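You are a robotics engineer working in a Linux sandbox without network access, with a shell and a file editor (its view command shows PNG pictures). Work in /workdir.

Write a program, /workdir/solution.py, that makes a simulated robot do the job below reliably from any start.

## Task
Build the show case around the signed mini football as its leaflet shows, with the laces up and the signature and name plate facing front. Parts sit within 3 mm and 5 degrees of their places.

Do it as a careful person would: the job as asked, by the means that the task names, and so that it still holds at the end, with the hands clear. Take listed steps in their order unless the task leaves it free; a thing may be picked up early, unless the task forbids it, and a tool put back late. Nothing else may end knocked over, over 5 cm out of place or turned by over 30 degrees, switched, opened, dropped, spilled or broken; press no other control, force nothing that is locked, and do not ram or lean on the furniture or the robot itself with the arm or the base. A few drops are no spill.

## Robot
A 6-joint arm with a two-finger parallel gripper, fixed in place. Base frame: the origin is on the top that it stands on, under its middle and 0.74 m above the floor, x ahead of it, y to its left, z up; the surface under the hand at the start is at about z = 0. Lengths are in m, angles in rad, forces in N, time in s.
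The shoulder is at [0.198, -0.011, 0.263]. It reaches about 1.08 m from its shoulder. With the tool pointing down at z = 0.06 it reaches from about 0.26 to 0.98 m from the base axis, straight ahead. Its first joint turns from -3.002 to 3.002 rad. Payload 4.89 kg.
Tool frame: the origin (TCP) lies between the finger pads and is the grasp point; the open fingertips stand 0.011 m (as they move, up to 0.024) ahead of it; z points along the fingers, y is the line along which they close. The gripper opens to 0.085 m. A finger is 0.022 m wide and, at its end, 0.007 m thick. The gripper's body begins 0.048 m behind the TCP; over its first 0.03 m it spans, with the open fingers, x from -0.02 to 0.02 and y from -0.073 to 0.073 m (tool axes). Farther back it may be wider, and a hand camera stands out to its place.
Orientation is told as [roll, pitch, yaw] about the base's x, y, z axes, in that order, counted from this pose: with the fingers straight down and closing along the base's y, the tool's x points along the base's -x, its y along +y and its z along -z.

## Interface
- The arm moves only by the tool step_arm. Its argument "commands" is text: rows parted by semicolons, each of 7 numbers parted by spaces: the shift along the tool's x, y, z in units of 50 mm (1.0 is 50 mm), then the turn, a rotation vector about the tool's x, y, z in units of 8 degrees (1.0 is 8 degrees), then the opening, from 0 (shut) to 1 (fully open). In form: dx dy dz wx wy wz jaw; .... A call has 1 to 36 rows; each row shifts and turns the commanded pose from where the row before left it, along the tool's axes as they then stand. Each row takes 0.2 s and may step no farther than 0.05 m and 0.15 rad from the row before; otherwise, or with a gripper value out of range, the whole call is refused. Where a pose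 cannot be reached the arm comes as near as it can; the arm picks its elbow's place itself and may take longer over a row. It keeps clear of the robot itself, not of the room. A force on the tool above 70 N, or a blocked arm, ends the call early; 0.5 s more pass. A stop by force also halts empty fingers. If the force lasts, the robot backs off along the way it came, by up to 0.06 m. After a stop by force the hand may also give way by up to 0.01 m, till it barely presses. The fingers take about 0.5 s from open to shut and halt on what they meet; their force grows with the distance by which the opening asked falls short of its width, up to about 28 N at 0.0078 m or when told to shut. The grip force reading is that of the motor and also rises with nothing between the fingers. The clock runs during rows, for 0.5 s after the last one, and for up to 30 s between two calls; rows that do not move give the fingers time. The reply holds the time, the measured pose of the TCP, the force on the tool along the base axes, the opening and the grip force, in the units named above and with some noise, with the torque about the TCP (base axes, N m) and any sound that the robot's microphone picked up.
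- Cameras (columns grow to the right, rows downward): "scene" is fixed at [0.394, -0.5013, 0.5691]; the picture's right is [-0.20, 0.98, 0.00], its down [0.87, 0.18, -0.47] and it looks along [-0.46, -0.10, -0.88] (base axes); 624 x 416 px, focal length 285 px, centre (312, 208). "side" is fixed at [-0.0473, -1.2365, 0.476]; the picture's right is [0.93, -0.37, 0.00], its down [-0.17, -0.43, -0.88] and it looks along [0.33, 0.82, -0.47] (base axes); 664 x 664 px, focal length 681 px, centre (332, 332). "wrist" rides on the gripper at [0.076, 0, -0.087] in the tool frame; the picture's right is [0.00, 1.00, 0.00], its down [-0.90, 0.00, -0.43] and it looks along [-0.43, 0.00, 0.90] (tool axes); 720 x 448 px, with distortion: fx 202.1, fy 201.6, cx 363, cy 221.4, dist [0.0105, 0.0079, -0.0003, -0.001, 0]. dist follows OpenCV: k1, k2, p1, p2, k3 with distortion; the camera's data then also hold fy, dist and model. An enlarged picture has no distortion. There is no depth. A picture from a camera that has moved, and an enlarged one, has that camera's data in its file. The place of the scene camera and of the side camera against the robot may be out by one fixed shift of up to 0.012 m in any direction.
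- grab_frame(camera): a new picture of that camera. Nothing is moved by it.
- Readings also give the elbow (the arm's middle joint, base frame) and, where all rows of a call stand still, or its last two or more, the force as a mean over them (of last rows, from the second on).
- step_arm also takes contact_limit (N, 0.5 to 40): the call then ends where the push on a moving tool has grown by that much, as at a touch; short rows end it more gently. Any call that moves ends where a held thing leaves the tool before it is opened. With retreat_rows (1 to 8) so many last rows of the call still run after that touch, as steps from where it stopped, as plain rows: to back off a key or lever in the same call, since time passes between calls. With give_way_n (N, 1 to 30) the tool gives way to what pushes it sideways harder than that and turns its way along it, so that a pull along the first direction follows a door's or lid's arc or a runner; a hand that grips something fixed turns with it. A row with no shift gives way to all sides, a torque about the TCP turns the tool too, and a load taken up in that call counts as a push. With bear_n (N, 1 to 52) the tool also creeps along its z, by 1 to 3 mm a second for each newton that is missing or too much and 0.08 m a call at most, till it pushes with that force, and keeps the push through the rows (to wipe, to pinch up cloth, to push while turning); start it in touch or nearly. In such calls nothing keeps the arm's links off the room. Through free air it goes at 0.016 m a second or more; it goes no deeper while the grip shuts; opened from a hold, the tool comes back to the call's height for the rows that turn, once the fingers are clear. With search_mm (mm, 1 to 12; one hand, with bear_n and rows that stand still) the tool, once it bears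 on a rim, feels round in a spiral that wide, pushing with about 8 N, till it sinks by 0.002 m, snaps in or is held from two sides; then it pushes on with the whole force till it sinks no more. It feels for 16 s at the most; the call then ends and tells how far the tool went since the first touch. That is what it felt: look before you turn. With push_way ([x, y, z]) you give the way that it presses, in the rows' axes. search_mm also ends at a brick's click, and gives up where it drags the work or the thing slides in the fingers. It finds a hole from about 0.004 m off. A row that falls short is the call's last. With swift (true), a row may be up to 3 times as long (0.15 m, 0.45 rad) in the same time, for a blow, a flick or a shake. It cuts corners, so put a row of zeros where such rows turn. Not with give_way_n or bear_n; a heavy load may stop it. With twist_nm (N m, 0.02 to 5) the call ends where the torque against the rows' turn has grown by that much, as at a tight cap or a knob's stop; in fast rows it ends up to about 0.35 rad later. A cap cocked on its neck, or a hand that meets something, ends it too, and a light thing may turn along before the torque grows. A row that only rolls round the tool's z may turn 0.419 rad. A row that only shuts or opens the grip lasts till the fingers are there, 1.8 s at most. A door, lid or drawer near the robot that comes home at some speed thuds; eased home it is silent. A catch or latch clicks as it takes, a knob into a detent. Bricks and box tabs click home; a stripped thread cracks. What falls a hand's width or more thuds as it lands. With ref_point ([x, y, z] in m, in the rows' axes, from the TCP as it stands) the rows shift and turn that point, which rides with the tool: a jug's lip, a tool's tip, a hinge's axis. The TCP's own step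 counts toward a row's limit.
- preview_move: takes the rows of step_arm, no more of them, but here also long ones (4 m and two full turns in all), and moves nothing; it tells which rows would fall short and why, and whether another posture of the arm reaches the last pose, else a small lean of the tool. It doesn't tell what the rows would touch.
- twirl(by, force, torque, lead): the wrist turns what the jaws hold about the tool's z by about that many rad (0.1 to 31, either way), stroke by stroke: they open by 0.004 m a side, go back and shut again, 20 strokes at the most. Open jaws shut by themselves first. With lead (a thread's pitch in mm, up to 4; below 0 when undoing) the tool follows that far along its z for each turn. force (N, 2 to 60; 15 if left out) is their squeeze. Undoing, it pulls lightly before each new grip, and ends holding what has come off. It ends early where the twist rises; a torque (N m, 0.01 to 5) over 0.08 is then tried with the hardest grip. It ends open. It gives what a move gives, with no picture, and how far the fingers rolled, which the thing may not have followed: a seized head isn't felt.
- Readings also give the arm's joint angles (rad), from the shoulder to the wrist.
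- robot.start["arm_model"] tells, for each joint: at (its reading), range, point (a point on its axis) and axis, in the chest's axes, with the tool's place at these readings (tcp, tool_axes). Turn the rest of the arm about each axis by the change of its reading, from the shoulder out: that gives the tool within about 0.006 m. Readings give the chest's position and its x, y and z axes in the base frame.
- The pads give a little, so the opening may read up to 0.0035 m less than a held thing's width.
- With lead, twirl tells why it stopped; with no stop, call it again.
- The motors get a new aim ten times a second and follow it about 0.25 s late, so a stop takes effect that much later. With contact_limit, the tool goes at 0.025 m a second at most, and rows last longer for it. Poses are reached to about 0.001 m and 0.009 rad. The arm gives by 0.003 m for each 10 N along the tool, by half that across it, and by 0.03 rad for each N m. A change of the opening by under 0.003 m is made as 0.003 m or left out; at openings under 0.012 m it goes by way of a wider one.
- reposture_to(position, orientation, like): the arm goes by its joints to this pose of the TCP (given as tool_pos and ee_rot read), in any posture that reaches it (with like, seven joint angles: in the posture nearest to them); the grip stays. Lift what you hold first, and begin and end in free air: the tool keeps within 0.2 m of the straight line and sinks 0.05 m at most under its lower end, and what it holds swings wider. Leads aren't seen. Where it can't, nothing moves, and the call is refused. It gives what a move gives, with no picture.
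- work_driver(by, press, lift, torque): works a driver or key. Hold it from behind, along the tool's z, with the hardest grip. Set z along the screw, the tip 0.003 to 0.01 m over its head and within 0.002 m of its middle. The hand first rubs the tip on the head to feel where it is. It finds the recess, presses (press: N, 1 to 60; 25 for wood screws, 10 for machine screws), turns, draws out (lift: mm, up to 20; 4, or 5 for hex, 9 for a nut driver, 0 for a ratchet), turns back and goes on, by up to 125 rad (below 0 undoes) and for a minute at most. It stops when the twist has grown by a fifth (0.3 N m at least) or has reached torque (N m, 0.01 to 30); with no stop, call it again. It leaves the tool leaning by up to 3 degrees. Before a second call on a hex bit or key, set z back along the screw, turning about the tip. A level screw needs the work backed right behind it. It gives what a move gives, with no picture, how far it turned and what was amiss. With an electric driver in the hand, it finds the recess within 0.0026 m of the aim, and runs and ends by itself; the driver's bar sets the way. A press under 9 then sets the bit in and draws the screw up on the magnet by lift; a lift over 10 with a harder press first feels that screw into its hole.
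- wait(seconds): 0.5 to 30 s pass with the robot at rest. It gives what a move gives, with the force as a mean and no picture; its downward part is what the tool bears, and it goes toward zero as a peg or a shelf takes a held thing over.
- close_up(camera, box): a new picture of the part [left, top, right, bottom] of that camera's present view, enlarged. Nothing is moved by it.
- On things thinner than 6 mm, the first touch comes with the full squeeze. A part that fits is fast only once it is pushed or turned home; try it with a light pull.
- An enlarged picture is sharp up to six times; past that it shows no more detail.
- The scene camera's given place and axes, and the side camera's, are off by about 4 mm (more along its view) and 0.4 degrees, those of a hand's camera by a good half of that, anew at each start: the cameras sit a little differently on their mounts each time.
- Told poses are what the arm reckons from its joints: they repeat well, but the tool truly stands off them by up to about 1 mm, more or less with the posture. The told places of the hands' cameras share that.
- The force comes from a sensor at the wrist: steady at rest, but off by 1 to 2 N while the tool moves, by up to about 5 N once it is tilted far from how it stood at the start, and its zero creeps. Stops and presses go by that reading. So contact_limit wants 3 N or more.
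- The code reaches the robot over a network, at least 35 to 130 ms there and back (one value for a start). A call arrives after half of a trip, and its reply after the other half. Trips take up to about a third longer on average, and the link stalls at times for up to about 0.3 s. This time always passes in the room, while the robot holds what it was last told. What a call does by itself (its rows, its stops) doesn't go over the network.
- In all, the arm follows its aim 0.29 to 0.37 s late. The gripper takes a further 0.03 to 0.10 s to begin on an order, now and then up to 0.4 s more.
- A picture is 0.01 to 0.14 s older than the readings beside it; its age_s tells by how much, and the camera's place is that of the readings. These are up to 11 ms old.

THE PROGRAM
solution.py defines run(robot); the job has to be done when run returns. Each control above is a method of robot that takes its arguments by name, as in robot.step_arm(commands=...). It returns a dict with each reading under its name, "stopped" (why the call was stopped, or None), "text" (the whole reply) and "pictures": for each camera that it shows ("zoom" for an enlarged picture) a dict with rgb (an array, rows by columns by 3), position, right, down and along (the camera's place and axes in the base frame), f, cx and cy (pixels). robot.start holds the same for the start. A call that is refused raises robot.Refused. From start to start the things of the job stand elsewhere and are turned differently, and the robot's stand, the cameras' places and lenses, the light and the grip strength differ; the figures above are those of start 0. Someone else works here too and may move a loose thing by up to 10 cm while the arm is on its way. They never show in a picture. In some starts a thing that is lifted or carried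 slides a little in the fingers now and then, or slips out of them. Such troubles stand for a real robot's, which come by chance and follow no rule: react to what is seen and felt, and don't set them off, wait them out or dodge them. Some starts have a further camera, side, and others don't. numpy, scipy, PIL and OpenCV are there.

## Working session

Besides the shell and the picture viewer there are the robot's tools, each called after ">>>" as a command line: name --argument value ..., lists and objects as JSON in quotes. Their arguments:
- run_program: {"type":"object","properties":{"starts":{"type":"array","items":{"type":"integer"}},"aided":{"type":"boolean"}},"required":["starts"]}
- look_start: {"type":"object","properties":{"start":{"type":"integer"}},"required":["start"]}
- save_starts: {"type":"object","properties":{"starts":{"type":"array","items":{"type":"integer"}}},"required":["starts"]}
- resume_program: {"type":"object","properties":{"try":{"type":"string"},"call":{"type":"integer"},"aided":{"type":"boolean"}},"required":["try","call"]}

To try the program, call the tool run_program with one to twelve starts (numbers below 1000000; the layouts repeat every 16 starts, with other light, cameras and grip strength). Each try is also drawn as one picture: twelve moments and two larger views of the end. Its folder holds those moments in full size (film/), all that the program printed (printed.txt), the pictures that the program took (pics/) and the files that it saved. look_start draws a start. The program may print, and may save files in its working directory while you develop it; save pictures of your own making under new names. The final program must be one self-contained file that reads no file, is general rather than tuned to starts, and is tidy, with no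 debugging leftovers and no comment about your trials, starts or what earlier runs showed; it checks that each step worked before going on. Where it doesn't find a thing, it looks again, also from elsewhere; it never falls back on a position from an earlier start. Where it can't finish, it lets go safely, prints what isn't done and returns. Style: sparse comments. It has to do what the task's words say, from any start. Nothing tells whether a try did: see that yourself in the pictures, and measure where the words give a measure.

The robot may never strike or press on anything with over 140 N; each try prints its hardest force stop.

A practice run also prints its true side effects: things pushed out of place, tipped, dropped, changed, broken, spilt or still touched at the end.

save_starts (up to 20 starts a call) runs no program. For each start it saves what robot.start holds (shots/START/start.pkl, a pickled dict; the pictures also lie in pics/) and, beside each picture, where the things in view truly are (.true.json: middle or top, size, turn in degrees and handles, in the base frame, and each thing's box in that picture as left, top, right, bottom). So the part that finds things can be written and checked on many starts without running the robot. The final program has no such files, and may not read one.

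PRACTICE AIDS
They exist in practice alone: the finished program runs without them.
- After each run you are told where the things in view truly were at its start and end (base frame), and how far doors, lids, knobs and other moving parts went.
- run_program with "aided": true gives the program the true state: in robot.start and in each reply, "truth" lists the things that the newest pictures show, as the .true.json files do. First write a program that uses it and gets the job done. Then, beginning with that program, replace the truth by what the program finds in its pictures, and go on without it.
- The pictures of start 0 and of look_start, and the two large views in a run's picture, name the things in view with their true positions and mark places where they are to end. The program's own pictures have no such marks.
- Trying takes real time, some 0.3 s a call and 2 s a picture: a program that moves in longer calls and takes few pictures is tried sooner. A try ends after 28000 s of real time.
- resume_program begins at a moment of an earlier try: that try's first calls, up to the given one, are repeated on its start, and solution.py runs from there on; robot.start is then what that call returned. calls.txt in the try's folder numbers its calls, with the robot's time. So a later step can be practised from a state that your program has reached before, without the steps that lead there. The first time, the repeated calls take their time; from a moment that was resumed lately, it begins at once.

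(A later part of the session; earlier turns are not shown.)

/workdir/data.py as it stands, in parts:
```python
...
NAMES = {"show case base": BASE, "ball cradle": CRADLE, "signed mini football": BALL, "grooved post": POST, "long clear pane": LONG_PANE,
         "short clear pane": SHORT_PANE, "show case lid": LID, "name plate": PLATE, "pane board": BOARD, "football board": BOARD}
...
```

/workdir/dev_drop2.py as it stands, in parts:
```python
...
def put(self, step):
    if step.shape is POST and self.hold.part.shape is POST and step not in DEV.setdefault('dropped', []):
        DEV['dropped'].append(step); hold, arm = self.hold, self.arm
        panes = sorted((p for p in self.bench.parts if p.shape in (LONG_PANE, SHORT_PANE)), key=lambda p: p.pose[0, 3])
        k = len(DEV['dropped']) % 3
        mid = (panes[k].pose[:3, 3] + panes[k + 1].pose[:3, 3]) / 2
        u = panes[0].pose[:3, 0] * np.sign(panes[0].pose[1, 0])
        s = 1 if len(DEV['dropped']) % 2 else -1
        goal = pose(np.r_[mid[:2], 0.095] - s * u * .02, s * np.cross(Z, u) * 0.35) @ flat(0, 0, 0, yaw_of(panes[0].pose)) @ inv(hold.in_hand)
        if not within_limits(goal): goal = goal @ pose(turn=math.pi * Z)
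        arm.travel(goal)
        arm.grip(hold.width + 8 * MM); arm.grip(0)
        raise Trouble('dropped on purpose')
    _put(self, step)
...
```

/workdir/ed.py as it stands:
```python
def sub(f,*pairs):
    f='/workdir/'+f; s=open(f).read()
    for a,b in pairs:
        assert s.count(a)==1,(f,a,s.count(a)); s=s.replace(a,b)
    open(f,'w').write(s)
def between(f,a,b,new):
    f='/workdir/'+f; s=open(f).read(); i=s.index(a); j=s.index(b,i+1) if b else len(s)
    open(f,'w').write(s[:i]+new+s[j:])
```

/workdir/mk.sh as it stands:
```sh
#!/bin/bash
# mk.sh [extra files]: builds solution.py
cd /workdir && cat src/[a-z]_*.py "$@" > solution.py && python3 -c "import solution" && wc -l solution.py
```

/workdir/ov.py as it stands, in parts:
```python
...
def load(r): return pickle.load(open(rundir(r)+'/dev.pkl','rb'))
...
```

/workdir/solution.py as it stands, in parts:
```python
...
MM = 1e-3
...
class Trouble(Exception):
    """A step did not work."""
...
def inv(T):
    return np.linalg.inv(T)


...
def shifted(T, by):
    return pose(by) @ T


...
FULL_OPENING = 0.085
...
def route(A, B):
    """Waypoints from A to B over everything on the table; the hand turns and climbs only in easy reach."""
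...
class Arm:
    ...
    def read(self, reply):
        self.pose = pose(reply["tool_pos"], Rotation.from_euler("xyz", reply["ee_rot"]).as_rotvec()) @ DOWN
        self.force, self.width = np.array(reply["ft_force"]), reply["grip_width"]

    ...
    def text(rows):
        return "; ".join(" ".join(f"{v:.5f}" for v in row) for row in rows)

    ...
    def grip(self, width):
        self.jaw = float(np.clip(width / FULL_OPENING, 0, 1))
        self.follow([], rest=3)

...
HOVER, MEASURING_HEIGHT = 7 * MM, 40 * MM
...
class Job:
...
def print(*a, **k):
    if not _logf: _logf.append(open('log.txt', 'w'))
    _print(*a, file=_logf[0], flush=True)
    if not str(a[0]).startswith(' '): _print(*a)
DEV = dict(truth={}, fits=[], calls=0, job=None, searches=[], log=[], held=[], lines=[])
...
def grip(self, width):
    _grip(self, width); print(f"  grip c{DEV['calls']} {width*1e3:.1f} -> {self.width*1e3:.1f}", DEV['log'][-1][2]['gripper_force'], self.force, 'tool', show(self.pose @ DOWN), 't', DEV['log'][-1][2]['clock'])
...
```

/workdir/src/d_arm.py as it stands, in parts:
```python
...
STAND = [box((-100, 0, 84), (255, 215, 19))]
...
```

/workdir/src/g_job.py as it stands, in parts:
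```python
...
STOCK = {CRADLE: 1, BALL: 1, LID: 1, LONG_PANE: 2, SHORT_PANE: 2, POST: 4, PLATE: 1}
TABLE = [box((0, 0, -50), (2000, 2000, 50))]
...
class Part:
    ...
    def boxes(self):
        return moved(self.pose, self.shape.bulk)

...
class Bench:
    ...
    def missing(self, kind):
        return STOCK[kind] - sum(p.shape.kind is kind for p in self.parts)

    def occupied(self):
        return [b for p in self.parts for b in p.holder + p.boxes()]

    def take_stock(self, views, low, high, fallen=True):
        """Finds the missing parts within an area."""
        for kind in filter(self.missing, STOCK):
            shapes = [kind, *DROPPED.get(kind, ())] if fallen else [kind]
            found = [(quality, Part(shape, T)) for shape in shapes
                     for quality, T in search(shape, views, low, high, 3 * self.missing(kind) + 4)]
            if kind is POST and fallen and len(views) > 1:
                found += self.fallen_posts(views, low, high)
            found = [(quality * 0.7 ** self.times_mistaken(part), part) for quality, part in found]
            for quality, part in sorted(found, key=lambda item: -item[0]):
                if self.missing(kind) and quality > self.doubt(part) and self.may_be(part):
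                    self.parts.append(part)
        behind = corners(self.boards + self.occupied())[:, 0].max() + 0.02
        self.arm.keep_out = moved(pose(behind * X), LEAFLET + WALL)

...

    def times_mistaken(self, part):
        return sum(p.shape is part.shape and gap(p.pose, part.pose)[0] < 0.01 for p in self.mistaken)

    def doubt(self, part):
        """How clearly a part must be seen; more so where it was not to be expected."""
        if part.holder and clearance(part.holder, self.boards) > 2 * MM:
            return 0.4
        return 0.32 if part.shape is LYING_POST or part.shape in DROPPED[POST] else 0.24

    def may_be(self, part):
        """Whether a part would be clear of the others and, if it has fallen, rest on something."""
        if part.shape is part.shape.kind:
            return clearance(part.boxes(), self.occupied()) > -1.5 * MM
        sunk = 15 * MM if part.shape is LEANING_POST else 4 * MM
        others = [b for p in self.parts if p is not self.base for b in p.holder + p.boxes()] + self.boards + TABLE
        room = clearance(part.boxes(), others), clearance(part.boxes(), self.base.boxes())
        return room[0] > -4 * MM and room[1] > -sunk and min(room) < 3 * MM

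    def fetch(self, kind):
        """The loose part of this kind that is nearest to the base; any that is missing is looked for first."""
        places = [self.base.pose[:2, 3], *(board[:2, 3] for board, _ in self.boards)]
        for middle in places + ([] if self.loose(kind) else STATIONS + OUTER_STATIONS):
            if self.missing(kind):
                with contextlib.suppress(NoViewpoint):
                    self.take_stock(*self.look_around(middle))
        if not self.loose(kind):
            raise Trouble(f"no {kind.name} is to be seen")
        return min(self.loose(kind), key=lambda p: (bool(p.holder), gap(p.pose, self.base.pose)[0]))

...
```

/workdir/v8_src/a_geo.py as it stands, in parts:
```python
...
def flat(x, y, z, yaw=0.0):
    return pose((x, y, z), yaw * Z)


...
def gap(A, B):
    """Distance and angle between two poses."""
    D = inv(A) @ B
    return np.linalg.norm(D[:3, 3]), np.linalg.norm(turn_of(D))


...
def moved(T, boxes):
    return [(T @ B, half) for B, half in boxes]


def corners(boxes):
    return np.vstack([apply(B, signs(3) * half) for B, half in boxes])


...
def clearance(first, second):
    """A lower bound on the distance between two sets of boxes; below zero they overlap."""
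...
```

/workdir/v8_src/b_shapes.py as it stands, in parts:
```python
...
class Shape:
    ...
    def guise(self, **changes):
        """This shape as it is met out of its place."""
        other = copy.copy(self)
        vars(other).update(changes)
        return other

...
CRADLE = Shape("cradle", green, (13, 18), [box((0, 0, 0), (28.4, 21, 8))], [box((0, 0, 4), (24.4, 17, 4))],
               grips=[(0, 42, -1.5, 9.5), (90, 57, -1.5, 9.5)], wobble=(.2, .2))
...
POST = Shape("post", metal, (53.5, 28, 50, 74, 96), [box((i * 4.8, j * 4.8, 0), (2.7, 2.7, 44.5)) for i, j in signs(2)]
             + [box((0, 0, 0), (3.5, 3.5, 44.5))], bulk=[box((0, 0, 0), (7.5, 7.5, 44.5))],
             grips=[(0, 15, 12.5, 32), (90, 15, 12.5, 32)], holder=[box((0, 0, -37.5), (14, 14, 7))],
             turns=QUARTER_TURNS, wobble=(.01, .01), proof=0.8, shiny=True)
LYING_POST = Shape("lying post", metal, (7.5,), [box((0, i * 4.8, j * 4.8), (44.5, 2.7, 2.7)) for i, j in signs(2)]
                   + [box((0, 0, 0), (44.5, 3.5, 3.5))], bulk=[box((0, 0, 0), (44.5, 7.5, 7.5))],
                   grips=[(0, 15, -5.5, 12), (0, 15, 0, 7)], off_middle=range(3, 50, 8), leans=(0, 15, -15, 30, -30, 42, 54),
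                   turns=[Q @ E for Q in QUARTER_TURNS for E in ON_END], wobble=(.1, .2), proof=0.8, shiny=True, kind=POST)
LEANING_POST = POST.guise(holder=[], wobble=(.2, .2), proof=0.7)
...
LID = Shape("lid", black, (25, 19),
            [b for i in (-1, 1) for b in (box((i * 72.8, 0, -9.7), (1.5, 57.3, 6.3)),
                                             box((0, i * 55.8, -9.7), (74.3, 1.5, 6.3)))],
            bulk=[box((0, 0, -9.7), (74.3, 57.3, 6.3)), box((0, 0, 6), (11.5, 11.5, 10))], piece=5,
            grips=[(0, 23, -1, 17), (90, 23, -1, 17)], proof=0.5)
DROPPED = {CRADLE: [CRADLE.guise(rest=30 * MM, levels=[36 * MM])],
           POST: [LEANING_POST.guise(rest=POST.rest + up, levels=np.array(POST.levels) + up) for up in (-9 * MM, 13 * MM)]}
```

View /workdir/runs/049_start72/film.png

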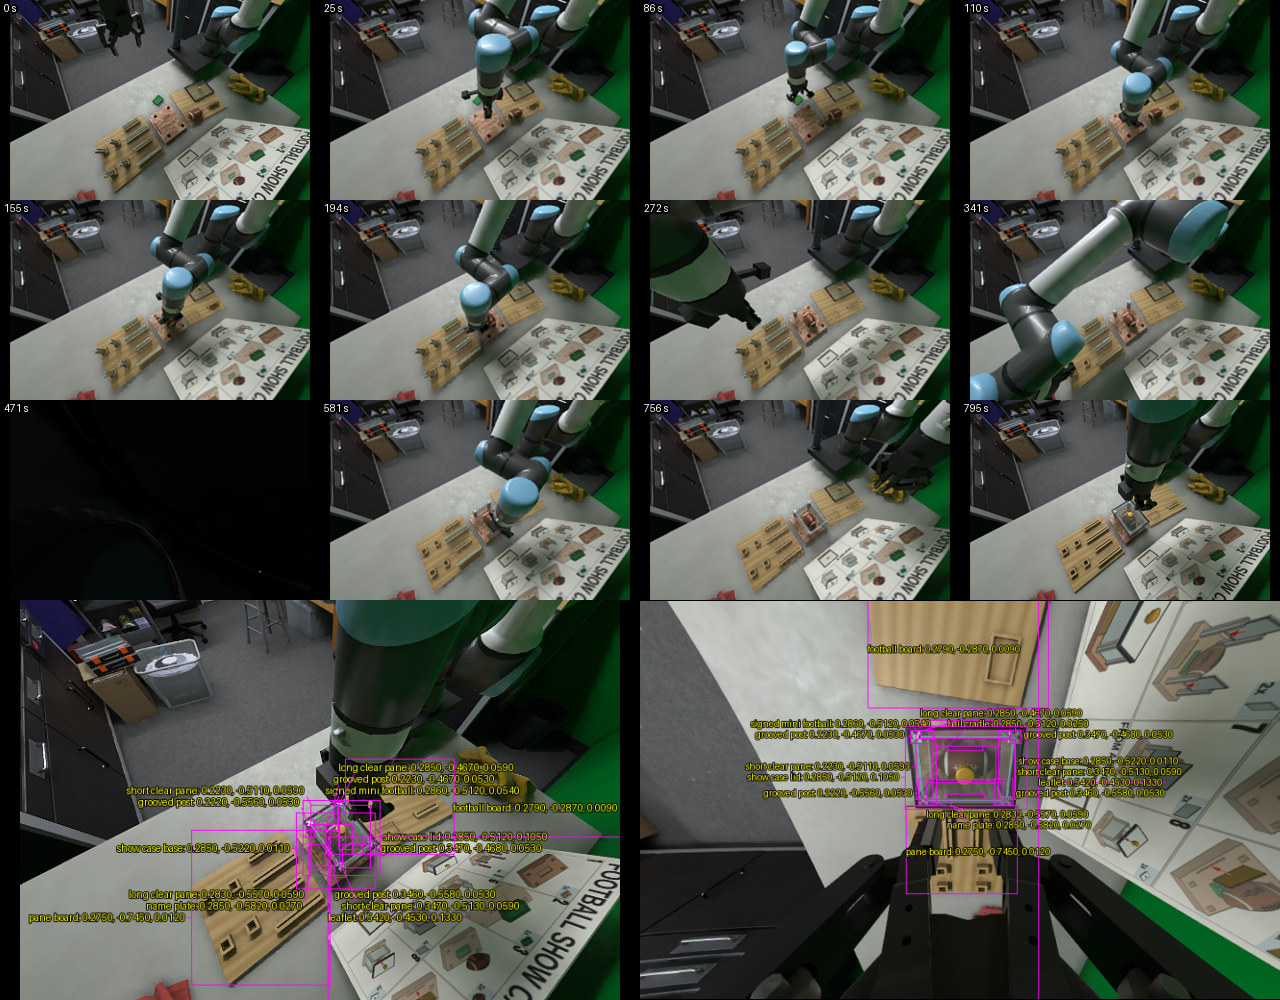

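```bash
cd /workdir && cp solution.py v9_dev.py && rm -rf v9_src && cp -r src v9_src && cat > dev_drop3.py <<'EOF'

# ---- practice only: the lid is let go on its way
_put = Job.put
def put(self, step):
    if step.shape is LID and len(DEV.setdefault('dropped', [])) < 3:
        DEV['dropped'].append(step); hold, arm = self.hold, self.arm
        rng = DEV.setdefault('rng', np.random.default_rng(int(self.camera.gains[0] * 1e6)))
        goal = shifted(self.bench.base.pose @ hold.place, (step.entry + MEASURING_HEIGHT) * Z) @ inv(hold.in_hand)
        rows = arm.rows(route(arm.pose, goal), .04, .14)
        k = int(rng.uniform(.15, 1) * len(rows)); print('drop at', k, len(rows)); rows = (rows + [[0] * 7] * 2)[:k + 3]
        for r in rows[k:]: r[6] = (hold.width + 6 * MM) / FULL_OPENING
        for i in range(0, len(rows), 36): arm.read(arm.robot.step_arm(commands=arm.text(rows[i:i + 36])))
        arm.grip(0)
        print('lid at', [(t['centre'], t['yaw'], t['tilt']) for t in arm.robot.grab_frame(camera='wrist').get('truth', []) if 'lid' in t['name']])
        raise Trouble('dropped on purpose')
    _put(self, step)
Job.put = put
Job.straighten_plate = lambda self: None
_run1 = run
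def run(robot):
    _d = pickle.dump
    def dump(D, f): _d({k: v for k, v in D.items() if k not in ('dropped', 'rng')}, f)
    pickle.dump = dump
    _run1(robot)
EOF
cat > /tmp/e11.py <<'EOF'
import sys; sys.path.insert(0,'/workdir')
from ed import *
sub('src/b_shapes.py',('''DROPPED = {CRADLE: [CRADLE.guise(rest=30 * MM, levels=[36 * MM])],
''','''DROPPED = {CRADLE: [CRADLE.guise(rest=30 * MM, levels=[36 * MM])],
           LID: [LID.guise(rest=112 * MM, levels=[106 * MM], wobble=(.1, .1))],
'''))
EOF
python3 /tmp/e11.py; grep -n "shape in (\|shape is \|shape in \[" src/*.py | cut -c1-170; sed -n '/^def colour_match/,/^def candidates/p' src/f_find.py
```

```text
src/g_job.py:146:        return sum(p.shape is part.shape and gap(p.pose, part.pose)[0] < 0.01 for p in self.mistaken)
src/g_job.py:152:        return 0.32 if part.shape is LYING_POST or part.shape in DROPPED[POST] else 0.24
src/g_job.py:156:        if part.shape is part.shape.kind:
src/g_job.py:158:        sunk = 15 * MM if part.shape is LEANING_POST else 4 * MM
src/g_job.py:190:        looks, rolls = self.looks_at(part, views), (0, 0.4, -0.4) if shape is LYING_POST else (0,)
src/g_job.py:193:        if shape is LYING_POST:
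src/g_job.py:203:        if shape in (BALL, PLATE):
src/g_job.py:222:        members = [p for p in self.parts if p.built_in and p.shape in (BASE, POST)]
src/g_job.py:277:        turns = (1, 1, 1) if self.part.shape in (BALL, LID) else Y
src/g_job.py:334:        if part.shape is LYING_POST:
src/g_job.py:414:        loose = 0.02 if part.shape in (BALL, LID) else 0.001
src/g_job.py:486:        part = next(p for p in self.bench.parts if p.shape is PLATE)
def colour_match(shape, colours, local, cell, band):
    """How well the part's colour fills its outline, seen from above, and stops there."""
    def contrast(within, without):
        weights = within / within.sum() - without / without.sum()
        return cv2.filter2D(colours, -1, weights.reshape(math.isqrt(len(weights)), -1))

    columns = [(B, half + Z) for B, half in shape.opaque]
    score = contrast(inside(local, columns), inside(local, columns, band + cell) & ~inside(local, columns, cell))
    if shape.half[0] > 10 * shape.half[1]:
        strip = np.abs(local[:, 1]) < shape.half[1]
        for beyond in (local[:, 0] - shape.half[0], -local[:, 0] - shape.half[0]):
            end = contrast(*(strip & (np.abs(beyond + side * 1.5 * band) < 1.3 * band) for side in (1, -1)))
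            score = np.minimum(score, 0.3 * score + end)
    return score


def candidates(shape, views, low, high, count):
```

```bash
cd /workdir && sed -i 's/self.part.shape in (BALL, LID)/self.part.shape.kind in (BALL, LID)/; s/if part.shape in (BALL, LID) else 0.001/if part.shape.kind in (BALL, LID) else 0.001/' src/g_job.py && ./mk.sh dev_hook.py dev_drop3.py
```

```text
1595 solution.py
```

>>> run_program --starts '[70,72,74,75]' --aided true

```text
start 70: the program ran to its end; ended at 981 s after 683 calls; force stops 0; side effects: case lid was dropped, not set down; picture: runs/050_start70/film.png
truly, at the start (base frame, m): show case base middle [0.232, -0.403, 0.011], turned -97.0 degrees; ball cradle middle [0.081, -0.232, 0.008], turned 20.0 degrees; signed mini football middle [0.347, -0.23, 0.035], turned -90.0 degrees; grooved post middle [0.225, -0.685, 0.054], turned -90.0 degrees; grooved post middle [0.225, -0.747, 0.054], turned -90.0 degrees; grooved post middle [0.325, -0.685, 0.054], turned -90.0 degrees; grooved post middle [0.325, -0.747, 0.054], turned -90.0 degrees; long clear pane middle [0.363, -0.583, 0.046], turned -90.0 degrees; short clear pane middle [0.189, -0.583, 0.046], turned -90.0 degrees; short clear pane middle [0.305, -0.583, 0.046], turned -90.0 degrees; long clear pane middle [0.247, -0.583, 0.046], turned -90.0 degrees; show case lid middle [0.223, -0.103, 0.025], turned -90.0 degrees; name plate middle [0.345, -0.095, 0.022], turned -90.0 degrees; leaflet middle [0.545, -0.333, 0.133], turned -80.0 degrees; football board middle [0.275, -0.155, 0.009], turned -90.0 degrees; pane board middle [0.275, -0.645, 0.012], turned -90.0 degrees
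truly, at the end (base frame, m): show case base middle [0.232, -0.403, 0.011], turned -97.0 degrees; ball cradle middle [0.243, -0.405, 0.025], turned 82.0 degrees; signed mini football middle [0.242, -0.405, 0.054], turned -97.0 degrees; grooved post middle [0.279, -0.472, 0.053], turned -97.0 degrees; grooved post middle [0.295, -0.349, 0.053], turned -98.0 degrees; grooved post middle [0.206, -0.337, 0.053], turned -97.0 degrees; grooved post middle [0.19, -0.46, 0.053], turned -97.0 degrees; long clear pane middle [0.198, -0.399, 0.059], turned -97.0 degrees; short clear pane middle [0.25, -0.343, 0.059], turned -7.0 degrees; short clear pane middle [0.234, -0.465, 0.059], turned -7.0 degrees; long clear pane middle [0.287, -0.41, 0.059], turned -97.0 degrees; show case lid middle [0.242, -0.404, 0.105], turned -97.0 degrees; name plate middle [0.172, -0.396, 0.027], turned -97.0 degrees; pane board middle [0.275, -0.645, 0.012], turned -90.0 degrees; leaflet middle [0.545, -0.333, 0.133], turned -80.0 degrees; football board middle [0.275, -0.155, 0.009], turned -90.0 degrees
trying again: the post is not where it was
trying again: the post is not where it was
trying again: the post is not where it was
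trying again: the post is not where it was
drop at 9 15
lid at [([0.33, -0.242, 0.025], -93.0, 0)]
trying again: dropped on purpose
drop at 4 10
lid at [([0.323, -0.252, 0.025], -94.0, 0)]
trying again: dropped on purpose
drop at 3 10
lid at [([0.322, -0.248, 0.025], -94.0, 0)]
trying again: dropped on purpose
the show case is built

start 72: the program ran to its end; ended at 1050 s after 724 calls; force stops 0; side effects: none; picture: runs/050_start72/film.png
truly, at the start (base frame, m): show case base middle [0.285, -0.523, 0.011], turned -1.0 degrees; ball cradle middle [0.141, -0.483, 0.008], turned 103.0 degrees; signed mini football middle [0.339, -0.372, 0.035], turned -98.0 degrees; grooved post middle [0.225, -0.785, 0.054], turned -90.0 degrees; grooved post middle [0.225, -0.847, 0.054], turned -90.0 degrees; grooved post middle [0.325, -0.785, 0.054], turned -90.0 degrees; grooved post middle [0.325, -0.847, 0.054], turned -90.0 degrees; long clear pane middle [0.363, -0.683, 0.046], turned -90.0 degrees; short clear pane middle [0.189, -0.683, 0.046], turned -90.0 degrees; short clear pane middle [0.305, -0.683, 0.046], turned -90.0 degrees; long clear pane middle [0.247, -0.683, 0.046], turned -90.0 degrees; show case lid middle [0.235, -0.228, 0.025], turned -98.0 degrees; name plate middle [0.357, -0.238, 0.022], turned -98.0 degrees; pane board middle [0.275, -0.745, 0.012], turned -90.0 degrees
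truly, at the end (base frame, m): show case base middle [0.285, -0.523, 0.011], turned -1.0 degrees; ball cradle middle [0.285, -0.513, 0.025], turned 180.0 degrees; signed mini football middle [0.286, -0.513, 0.054], turned -1.0 degrees; grooved post middle [0.223, -0.467, 0.053], turned -91.0 degrees; grooved post middle [0.347, -0.468, 0.053], turned -91.0 degrees; grooved post middle [0.223, -0.557, 0.053], turned -90.0 degrees; grooved post middle [0.346, -0.558, 0.053], turned -90.0 degrees; long clear pane middle [0.284, -0.557, 0.059], turned 180.0 degrees; short clear pane middle [0.346, -0.513, 0.059], turned -91.0 degrees; short clear pane middle [0.223, -0.513, 0.059], turned -91.0 degrees; long clear pane middle [0.285, -0.468, 0.059], turned 0.0 degrees; show case lid middle [0.229, -0.349, 0.025], turned -144.0 degrees; name plate middle [0.284, -0.582, 0.027], turned -1.0 degrees; pane board middle [0.276, -0.745, 0.012], turned -90.0 degrees
drop at 14 18
lid at [([0.229, -0.349, 0.025], -144.0, 180)]
trying again: dropped on purpose
trying again: the lid is not where it was
stopped: no lid is to be seen; not built in: lid

start 74: the program ran to its end; ended at 1416 s after 978 calls; force stops 0; side effects: none; picture: runs/050_start74/film.png
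truly, at the start (base frame, m): show case base middle [0.239, -0.458, 0.011], turned -92.0 degrees; ball cradle middle [0.172, -0.304, 0.017], turned -22.0 degrees; signed mini football middle [0.36, -0.287, 0.035], turned -94.0 degrees; grooved post middle [0.225, -0.735, 0.054], turned -90.0 degrees; grooved post middle [0.225, -0.797, 0.054], turned -90.0 degrees; grooved post middle [0.325, -0.735, 0.054], turned -90.0 degrees; grooved post middle [0.325, -0.797, 0.054], turned -90.0 degrees; long clear pane middle [0.364, -0.633, 0.046], turned -90.0 degrees; short clear pane middle [0.19, -0.633, 0.046], turned -90.0 degrees; short clear pane middle [0.306, -0.633, 0.046], turned -90.0 degrees; long clear pane middle [0.248, -0.633, 0.046], turned -90.0 degrees; show case lid middle [0.244, -0.152, 0.025], turned -94.0 degrees; name plate middle [0.367, -0.152, 0.022], turned -94.0 degrees; leaflet middle [0.565, -0.476, 0.133], turned -95.0 degrees; pane board middle [0.275, -0.695, 0.012], turned -90.0 degrees; football board middle [0.293, -0.207, 0.009], turned -94.0 degrees
truly, at the end (base frame, m): show case base middle [0.239, -0.458, 0.011], turned -92.0 degrees; ball cradle middle [0.25, -0.458, 0.025], turned -93.0 degrees; signed mini football middle [0.249, -0.459, 0.054], turned -92.0 degrees; grooved post middle [0.207, -0.394, 0.053], turned -92.0 degrees; grooved post middle [0.202, -0.518, 0.053], turned -92.0 degrees; grooved post middle [0.296, -0.398, 0.053], turned -92.0 degrees; grooved post middle [0.292, -0.522, 0.053], turned -91.0 degrees; long clear pane middle [0.204, -0.456, 0.059], turned -92.0 degrees; short clear pane middle [0.25, -0.397, 0.059], turned -2.0 degrees; short clear pane middle [0.246, -0.52, 0.059], turned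 178.0 degrees; long clear pane middle [0.294, -0.46, 0.059], turned -92.0 degrees; show case lid middle [0.257, -0.261, 0.025], turned 125.0 degrees; name plate middle [0.179, -0.455, 0.027], turned -92.0 degrees; leaflet middle [0.565, -0.476, 0.133], turned -95.0 degrees; football board middle [0.293, -0.207, 0.009], turned -94.0 degrees; pane board middle [0.276, -0.695, 0.012], turned -90.0 degrees
drop at 5 14
lid at [([0.307, -0.196, 0.029], -91.0, 4)]
trying again: dropped on purpose
drop at 3 13
lid at [([0.296, -0.202, 0.027], -86.0, 1)]
trying again: dropped on purpose
drop at 9 12
lid at [([0.257, -0.261, 0.025], 125.0, 180)]
trying again: dropped on purpose
trying again: the fingers missed the lid
trying again: the fingers missed the lid
trying again: the fingers missed the lid
trying again: the fingers missed the lid
trying again: the fingers missed the lid
trying again: the fingers missed the lid
trying again: the fingers missed the lid
stopped: the lid failed too often; not built in: lid

start 75: the program ran to its end; ended at 1151 s after 767 calls; force stops 0; side effects: none; picture: runs/050_start75/film.png
truly, at the start (base frame, m): show case base middle [0.238, -0.488, 0.011], turned -90.0 degrees; ball cradle middle [0.245, -0.355, 0.017], turned 59.0 degrees; signed mini football middle [0.347, -0.33, 0.035], turned -90.0 degrees; grooved post middle [0.225, -0.785, 0.054], turned -90.0 degrees; grooved post middle [0.225, -0.847, 0.054], turned -90.0 degrees; grooved post middle [0.325, -0.785, 0.054], turned -90.0 degrees; grooved post middle [0.325, -0.847, 0.054], turned -90.0 degrees; long clear pane middle [0.364, -0.683, 0.046], turned -90.0 degrees; short clear pane middle [0.19, -0.683, 0.046], turned -90.0 degrees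; short clear pane middle [0.306, -0.683, 0.046], turned -90.0 degrees; long clear pane middle [0.248, -0.683, 0.046], turned -90.0 degrees; show case lid middle [0.223, -0.203, 0.025], turned -90.0 degrees; name plate middle [0.345, -0.195, 0.022], turned -90.0 degrees; yellow towel middle [0.404, 0.025, 0.023], its own corners [[0.306, -0.022, 0.003], [0.431, 0.007, 0.003], [0.474, 0.111, 0.003], [0.266, 0.035, 0.003]], 26% lying open; football board middle [0.275, -0.255, 0.009], turned -90.0 degrees; leaflet middle [0.563, -0.434, 0.133], turned -96.0 degrees
truly, at the end (base frame, m): show case base middle [0.238, -0.488, 0.011], turned -90.0 degrees; ball cradle middle [0.248, -0.488, 0.025], turned 90.0 degrees; signed mini football middle [0.248, -0.489, 0.054], turned -90.0 degrees; grooved post middle [0.203, -0.426, 0.053], turned -90.0 degrees; grooved post middle [0.203, -0.551, 0.053], turned -90.0 degrees; grooved post middle [0.293, -0.425, 0.053], turned -89.0 degrees; grooved post middle [0.294, -0.55, 0.053], turned -90.0 degrees; long clear pane middle [0.203, -0.49, 0.059], turned -90.0 degrees; short clear pane middle [0.247, -0.426, 0.059], turned -180.0 degrees; short clear pane middle [0.25, -0.55, 0.059], turned -179.0 degrees; long clear pane middle [0.294, -0.489, 0.059], turned -90.0 degrees; show case lid middle [0.255, -0.36, 0.067], turned -96.0 degrees; name plate middle [0.178, -0.489, 0.027], turned -90.0 degrees; football board middle [0.275, -0.255, 0.009], turned -90.0 degrees
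drop at 2 13
lid at [([0.239, -0.206, 0.025], -90.0, 0)]
trying again: dropped on purpose
drop at 8 12
lid at [([0.255, -0.36, 0.067], -96.0, 37)]
trying again: dropped on purpose
trying again: the lid is not where it was
stopped: no lid is to be seen; not built in: lid
```

```bash
cd /workdir; ./lg 050_start70 210 | grep -B3 -A5 "post is not where" | sed 's/ by \[[^]]*\] \[[^]]*\]//' | cut -c1-210 | head -48; grep -m1 "search.* post" runs/050_start70/log.txt
```

```text
 fit74 c251 measure_base base 0.82 -> [232.8 -402.6 11.2] [0.1 0.1 -97.3] ERR [0.8 0.4 0.2] yaw -97.0 tilt 0
 fit75 c252 check post 1.00 -> [190. -459.8 52.3] [0.5 -0. -97.3] ERR [0. 0.2 -0.7] yaw -97.0 tilt 0
 fit76 c255 inspect post 0.51 -> [130.4 -2.4 53.5] [-0. 0. 15.6]
trying again: the post is not where it was
 search9 c281 post [(0.37, 143, 118), (0.16, 278, -30), (0.15, 279, 172), (0.15, 142, 131), (0.15, 235, 47), (0.07, 167, 157), (0.05, 176, 155)]
 search10 c281 post [(0.34, 140, 120), (0.17, 273, -39), (0.13, 235, 48), (0.13, 161, -162), (0.13, 144, 134), (0.13, 312, 36), (0.07, 155, 154)]
 search11 c281 post [(0.47, 106, 41), (0.44, 142, -12), (0.43, -9, 11), (0.42, 122, 115), (0.42, 19, 106), (0.39, 1, 43), (0.37, 94, 118)]
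 stock c281 at [138. -4.] [('post*', '[182. -41.4 66. ] [-10.2 -19.5 162.6]', 298)] posts 
 fit77 c287 inspect post 0.70 -> [180.7 -34.4 69. ] [-8.9 -19.9 161.8]
trying again: the post is not where it was
 search12 c296 post [(0.3, 141, -163), (0.29, 140, -10), (0.26, 140, -192), (0.26, 153, -147), (0.25, 147, 38), (0.2, 153, 101), (0.17, 143, -202)]
 search13 c296 post [(0.28, 139, -10), (0.27, 139, -167), (0.27, 139, -192), (0.26, 139, -150), (0.25, 145, 47), (0.21, 152, 98), (0.14, 139, -211)]
 search14 c296 post [(0.37, 33, 78), (0.3, 41, 14), (0.26, 24, 131), (0.26, 38, 39), (0.24, 47, -39), (0.12, 62, -129), (0.1, 63, -158)]
 stock c296 at [182. -41.] [('post', '[139.7 -192.1 53.5] [0. 0. -31.]', 160)] posts 
 fit78 c302 inspect post 0.41 -> [147.9 -182.3 53.3] [0.1 0.1 -29.6]
trying again: the post is not where it was
 search15 c311 post [(0.44, 205, -337), (0.32, 152, -54), (0.27, 153, -180), (0.27, 156, -99), (0.27, 156, -114), (0.25, 154, -164), (0.2, 132, -209)]
 search16 c311 post [(0.37, 205, -337), (0.34, 151, -52), (0.29, 150, -120), (0.28, 149, -100), (0.26, 155, -180), (0.25, 155, -160), (0.16, 130, -206)]
 search17 c311 post [(0.39, 205, -337), (0.18, 295, -349), (0.1, 235, -168), (0.1, 266, -170), (0.08, 257, -168), (0.08, 242, -110), (0.07, 181, -301)]
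 stock c311 at [140. -192.] [('post*', '[151.2 -52.2 44.5] [0. 0. 21.6]', 291)] posts 
 fit79 c317 inspect post 0.62 -> [158.9 -54.4 36.1] [0.7 -0. 21.7]
trying again: the post is not where it was
 search18 c326 post [(0.29, 124, 117), (0.27, 133, -168), (0.27, 131, 98), (0.24, 129, -190), (0.17, 93, -212), (0.15, 68, -211), (0.13, 103, -208)]
 search19 c326 post [(0.31, 116, 114), (0.27, 124, 100), (0.27, 123, -176), (0.27, 119, -150), (0.25, 120, -189), (0.17, 93, -207), (0.16, 67, -211)]
 search20 c326 post [(0.08, 202, -196), (0.06, 155, -219), (0.06, 259, -176)]
 stock c326 at [151. -52.] [] posts [(190, -460, 53, 0), (206, -338, 53, 0), (225, -685, 54, 0), (295, -349, 53, 0)]
 search21 c335 post [(0.34, 296, -348), (0.34, 206, -336), (0.26, 190, -460), (0.15, 307, -547), (0.15, 249, -535), (0.11, 180, -368), (0.1, 179, -392)]
  search7 c34 post [(0.57, 325, -685), (0.41, 138, -4), (0.39, 225, -747), (0.36, 325, -747), (0.34, 225, -685), (0.32, 1, -173), (0.31, 140, -128)]
```

```bash
cd /workdir && cat > /tmp/e12.py <<'EOF'
import sys; sys.path.insert(0,'/workdir')
from ed import *
between('src/g_job.py','            found = [(quality * 0.7 ** self.times_mistaken','        behind = corners(','''            found = [(quality / self.doubt(part), part) for quality, part in found]
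            for certainty, part in sorted(found, key=lambda item: -item[0]):
                if self.missing(kind) and certainty > 1 and self.may_be(part):
                    self.parts.append(part)
''')
between('src/g_job.py','    def times_mistaken(self, part):','    def fetch(self, kind):','''    def doubt(self, part):
        """How clearly a part must be seen; more so where it was not to be expected, or was mistaken before."""
        doubt = 0.32 if part.shape is LYING_POST or part.shape in DROPPED[POST] else 0.24
        if part.holder and clearance(part.holder, self.boards) > 2 * MM:
            doubt = 0.4
        return doubt * 1.4 ** sum(p.shape is part.shape and gap(p.pose, part.pose)[0] < 0.01 for p in self.mistaken)

    def may_be(self, part):
        """Whether a part would be clear of the others and, if it has fallen, rest on something."""
        if part.shape is part.shape.kind:
            return clearance(part.boxes(), self.occupied() + STAND) > -1.5 * MM
        sunk = 15 * MM if part.shape is LEANING_POST else 4 * MM
        others = [b for p in self.parts if p is not self.base for b in p.holder + p.boxes()] + self.boards + TABLE + STAND
        room = clearance(part.boxes(), others), clearance(part.boxes(), self.base.boxes())
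        return room[0] > -4 * MM and room[1] > -sunk and min(room) < 3 * MM

''')
sub('dev_drop3.py',('k = int(rng.uniform(.15, 1) * len(rows))','k = len(rows) - int(rng.integers(2, 4))'),("< 3:","< 2:"))
EOF
python3 /tmp/e12.py; python3 - <<'EOF'
from data import *
import json
m=9
for d in sorted(glob.glob('/workdir/shots/*')):
    for f in glob.glob(d+'/**/*.true.json',recursive=True):
        j=json.load(open(f)); j=j if isinstance(j,list) else j.get('things',j)
        for t in j:
            if t['name'] in NAMES and NAMES[t['name']] in STOCK:
                c=clearance(moved(flat(*t['centre'],math.radians(t['yaw'])),NAMES[t['name']].bulk),STAND)
                if c<m: m=c; print(d,t['name'],t['centre'],round(c,4))
EOF
./mk.sh dev_hook.py dev_drop3.py
```

```text
/workdir/shots/0 ball cradle [0.234, -0.335, 0.017] 0.0871
/workdir/shots/0 show case lid [0.243, -0.203, 0.025] 0.0434
/workdir/shots/10 show case lid [0.244, -0.152, 0.025] 0.0434
/workdir/shots/1001 show case lid [0.224, -0.216, 0.025] 0.0434
1593 solution.py
```

>>> run_program --starts '[70,76]' --aided true

```text
start 70: the program ran to its end; ended at 829 s after 615 calls; force stops 0; side effects: none; picture: runs/051_start70/film.png
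truly, at the start (base frame, m): show case base middle [0.232, -0.403, 0.011], turned -97.0 degrees; ball cradle middle [0.081, -0.232, 0.008], turned 20.0 degrees; signed mini football middle [0.347, -0.23, 0.035], turned -90.0 degrees; grooved post middle [0.225, -0.685, 0.054], turned -90.0 degrees; grooved post middle [0.225, -0.747, 0.054], turned -90.0 degrees; grooved post middle [0.325, -0.685, 0.054], turned -90.0 degrees; grooved post middle [0.325, -0.747, 0.054], turned -90.0 degrees; long clear pane middle [0.363, -0.583, 0.046], turned -90.0 degrees; short clear pane middle [0.189, -0.583, 0.046], turned -90.0 degrees; short clear pane middle [0.305, -0.583, 0.046], turned -90.0 degrees; long clear pane middle [0.247, -0.583, 0.046], turned -90.0 degrees; show case lid middle [0.223, -0.103, 0.025], turned -90.0 degrees; name plate middle [0.345, -0.095, 0.022], turned -90.0 degrees; leaflet middle [0.545, -0.333, 0.133], turned -80.0 degrees; football board middle [0.275, -0.155, 0.009], turned -90.0 degrees; pane board middle [0.275, -0.645, 0.012], turned -90.0 degrees
truly, at the end (base frame, m): show case base middle [0.232, -0.403, 0.011], turned -97.0 degrees; ball cradle middle [0.242, -0.405, 0.025], turned 83.0 degrees; signed mini football middle [0.242, -0.405, 0.054], turned -97.0 degrees; grooved post middle [0.205, -0.337, 0.053], turned -97.0 degrees; grooved post middle [0.19, -0.46, 0.053], turned -97.0 degrees; grooved post middle [0.295, -0.349, 0.053], turned -97.0 degrees; grooved post middle [0.279, -0.472, 0.053], turned -98.0 degrees; long clear pane middle [0.198, -0.399, 0.059], turned -97.0 degrees; short clear pane middle [0.25, -0.343, 0.059], turned -7.0 degrees; short clear pane middle [0.234, -0.466, 0.059], turned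 -7.0 degrees; long clear pane middle [0.288, -0.409, 0.059], turned -97.0 degrees; show case lid middle [0.242, -0.404, 0.105], turned -97.0 degrees; name plate middle [0.173, -0.396, 0.027], turned -97.0 degrees; pane board middle [0.275, -0.645, 0.012], turned -90.0 degrees; leaflet middle [0.545, -0.333, 0.133], turned -80.0 degrees; football board middle [0.275, -0.155, 0.009], turned -90.0 degrees
drop at 13 15
lid at [([0.263, -0.367, 0.11], -96.0, 6)]
trying again: dropped on purpose
drop at 1 4
lid at [([0.268, -0.364, 0.11], -95.0, 6)]
trying again: dropped on purpose
the show case is built

start 76: the program ran to its end; ended at 1068 s after 769 calls; force stops 0; side effects: none; picture: runs/051_start76/film.png
truly, at the start (base frame, m): show case base middle [0.201, -0.447, 0.011], turned 101.0 degrees; ball cradle middle [0.198, -0.308, 0.017], turned -10.0 degrees; signed mini football middle [0.369, -0.267, 0.035], turned -85.0 degrees; grooved post middle [0.225, -0.735, 0.054], turned -90.0 degrees; grooved post middle [0.225, -0.797, 0.054], turned -90.0 degrees; grooved post middle [0.325, -0.735, 0.054], turned -90.0 degrees; grooved post middle [0.325, -0.797, 0.054], turned -90.0 degrees; long clear pane middle [0.364, -0.633, 0.046], turned -90.0 degrees; short clear pane middle [0.19, -0.633, 0.046], turned -90.0 degrees; short clear pane middle [0.306, -0.633, 0.046], turned -90.0 degrees; long clear pane middle [0.248, -0.633, 0.046], turned -90.0 degrees; show case lid middle [0.234, -0.152, 0.025], turned -85.0 degrees; name plate middle [0.355, -0.133, 0.022], turned -85.0 degrees; pane board middle [0.275, -0.695, 0.012], turned -90.0 degrees; leaflet middle [0.569, -0.38, 0.133], turned -93.0 degrees; football board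 middle [0.29, -0.199, 0.009], turned -85.0 degrees
truly, at the end (base frame, m): show case base middle [0.201, -0.447, 0.011], turned 101.0 degrees; ball cradle middle [0.191, -0.449, 0.025], turned -79.0 degrees; signed mini football middle [0.191, -0.449, 0.054], turned 101.0 degrees; grooved post middle [0.247, -0.501, 0.053], turned -79.0 degrees; grooved post middle [0.223, -0.38, 0.053], turned -79.0 degrees; grooved post middle [0.159, -0.519, 0.053], turned -79.0 degrees; grooved post middle [0.135, -0.397, 0.053], turned -79.0 degrees; long clear pane middle [0.235, -0.441, 0.059], turned -79.0 degrees; short clear pane middle [0.203, -0.51, 0.059], turned -169.0 degrees; short clear pane middle [0.178, -0.389, 0.059], turned -169.0 degrees; long clear pane middle [0.147, -0.458, 0.059], turned -79.0 degrees; show case lid middle [0.36, -0.364, 0.016], turned -84.0 degrees; name plate middle [0.258, -0.436, 0.027], turned 101.0 degrees; pane board middle [0.275, -0.695, 0.012], turned -90.0 degrees; leaflet middle [0.569, -0.38, 0.133], turned -93.0 degrees
drop at 12 15
lid at [([0.36, -0.364, 0.016], -84.0, 180)]
trying again: dropped on purpose
trying again: the fingers missed the lid
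trying again: the fingers missed the lid
trying again: the fingers missed the lid
trying again: the fingers missed the lid
trying again: the fingers missed the lid
trying again: the fingers missed the lid
trying again: the fingers missed the lid
trying again: the fingers missed the lid
trying again: the fingers missed the lid
stopped: the lid failed too often; not built in: lid
```

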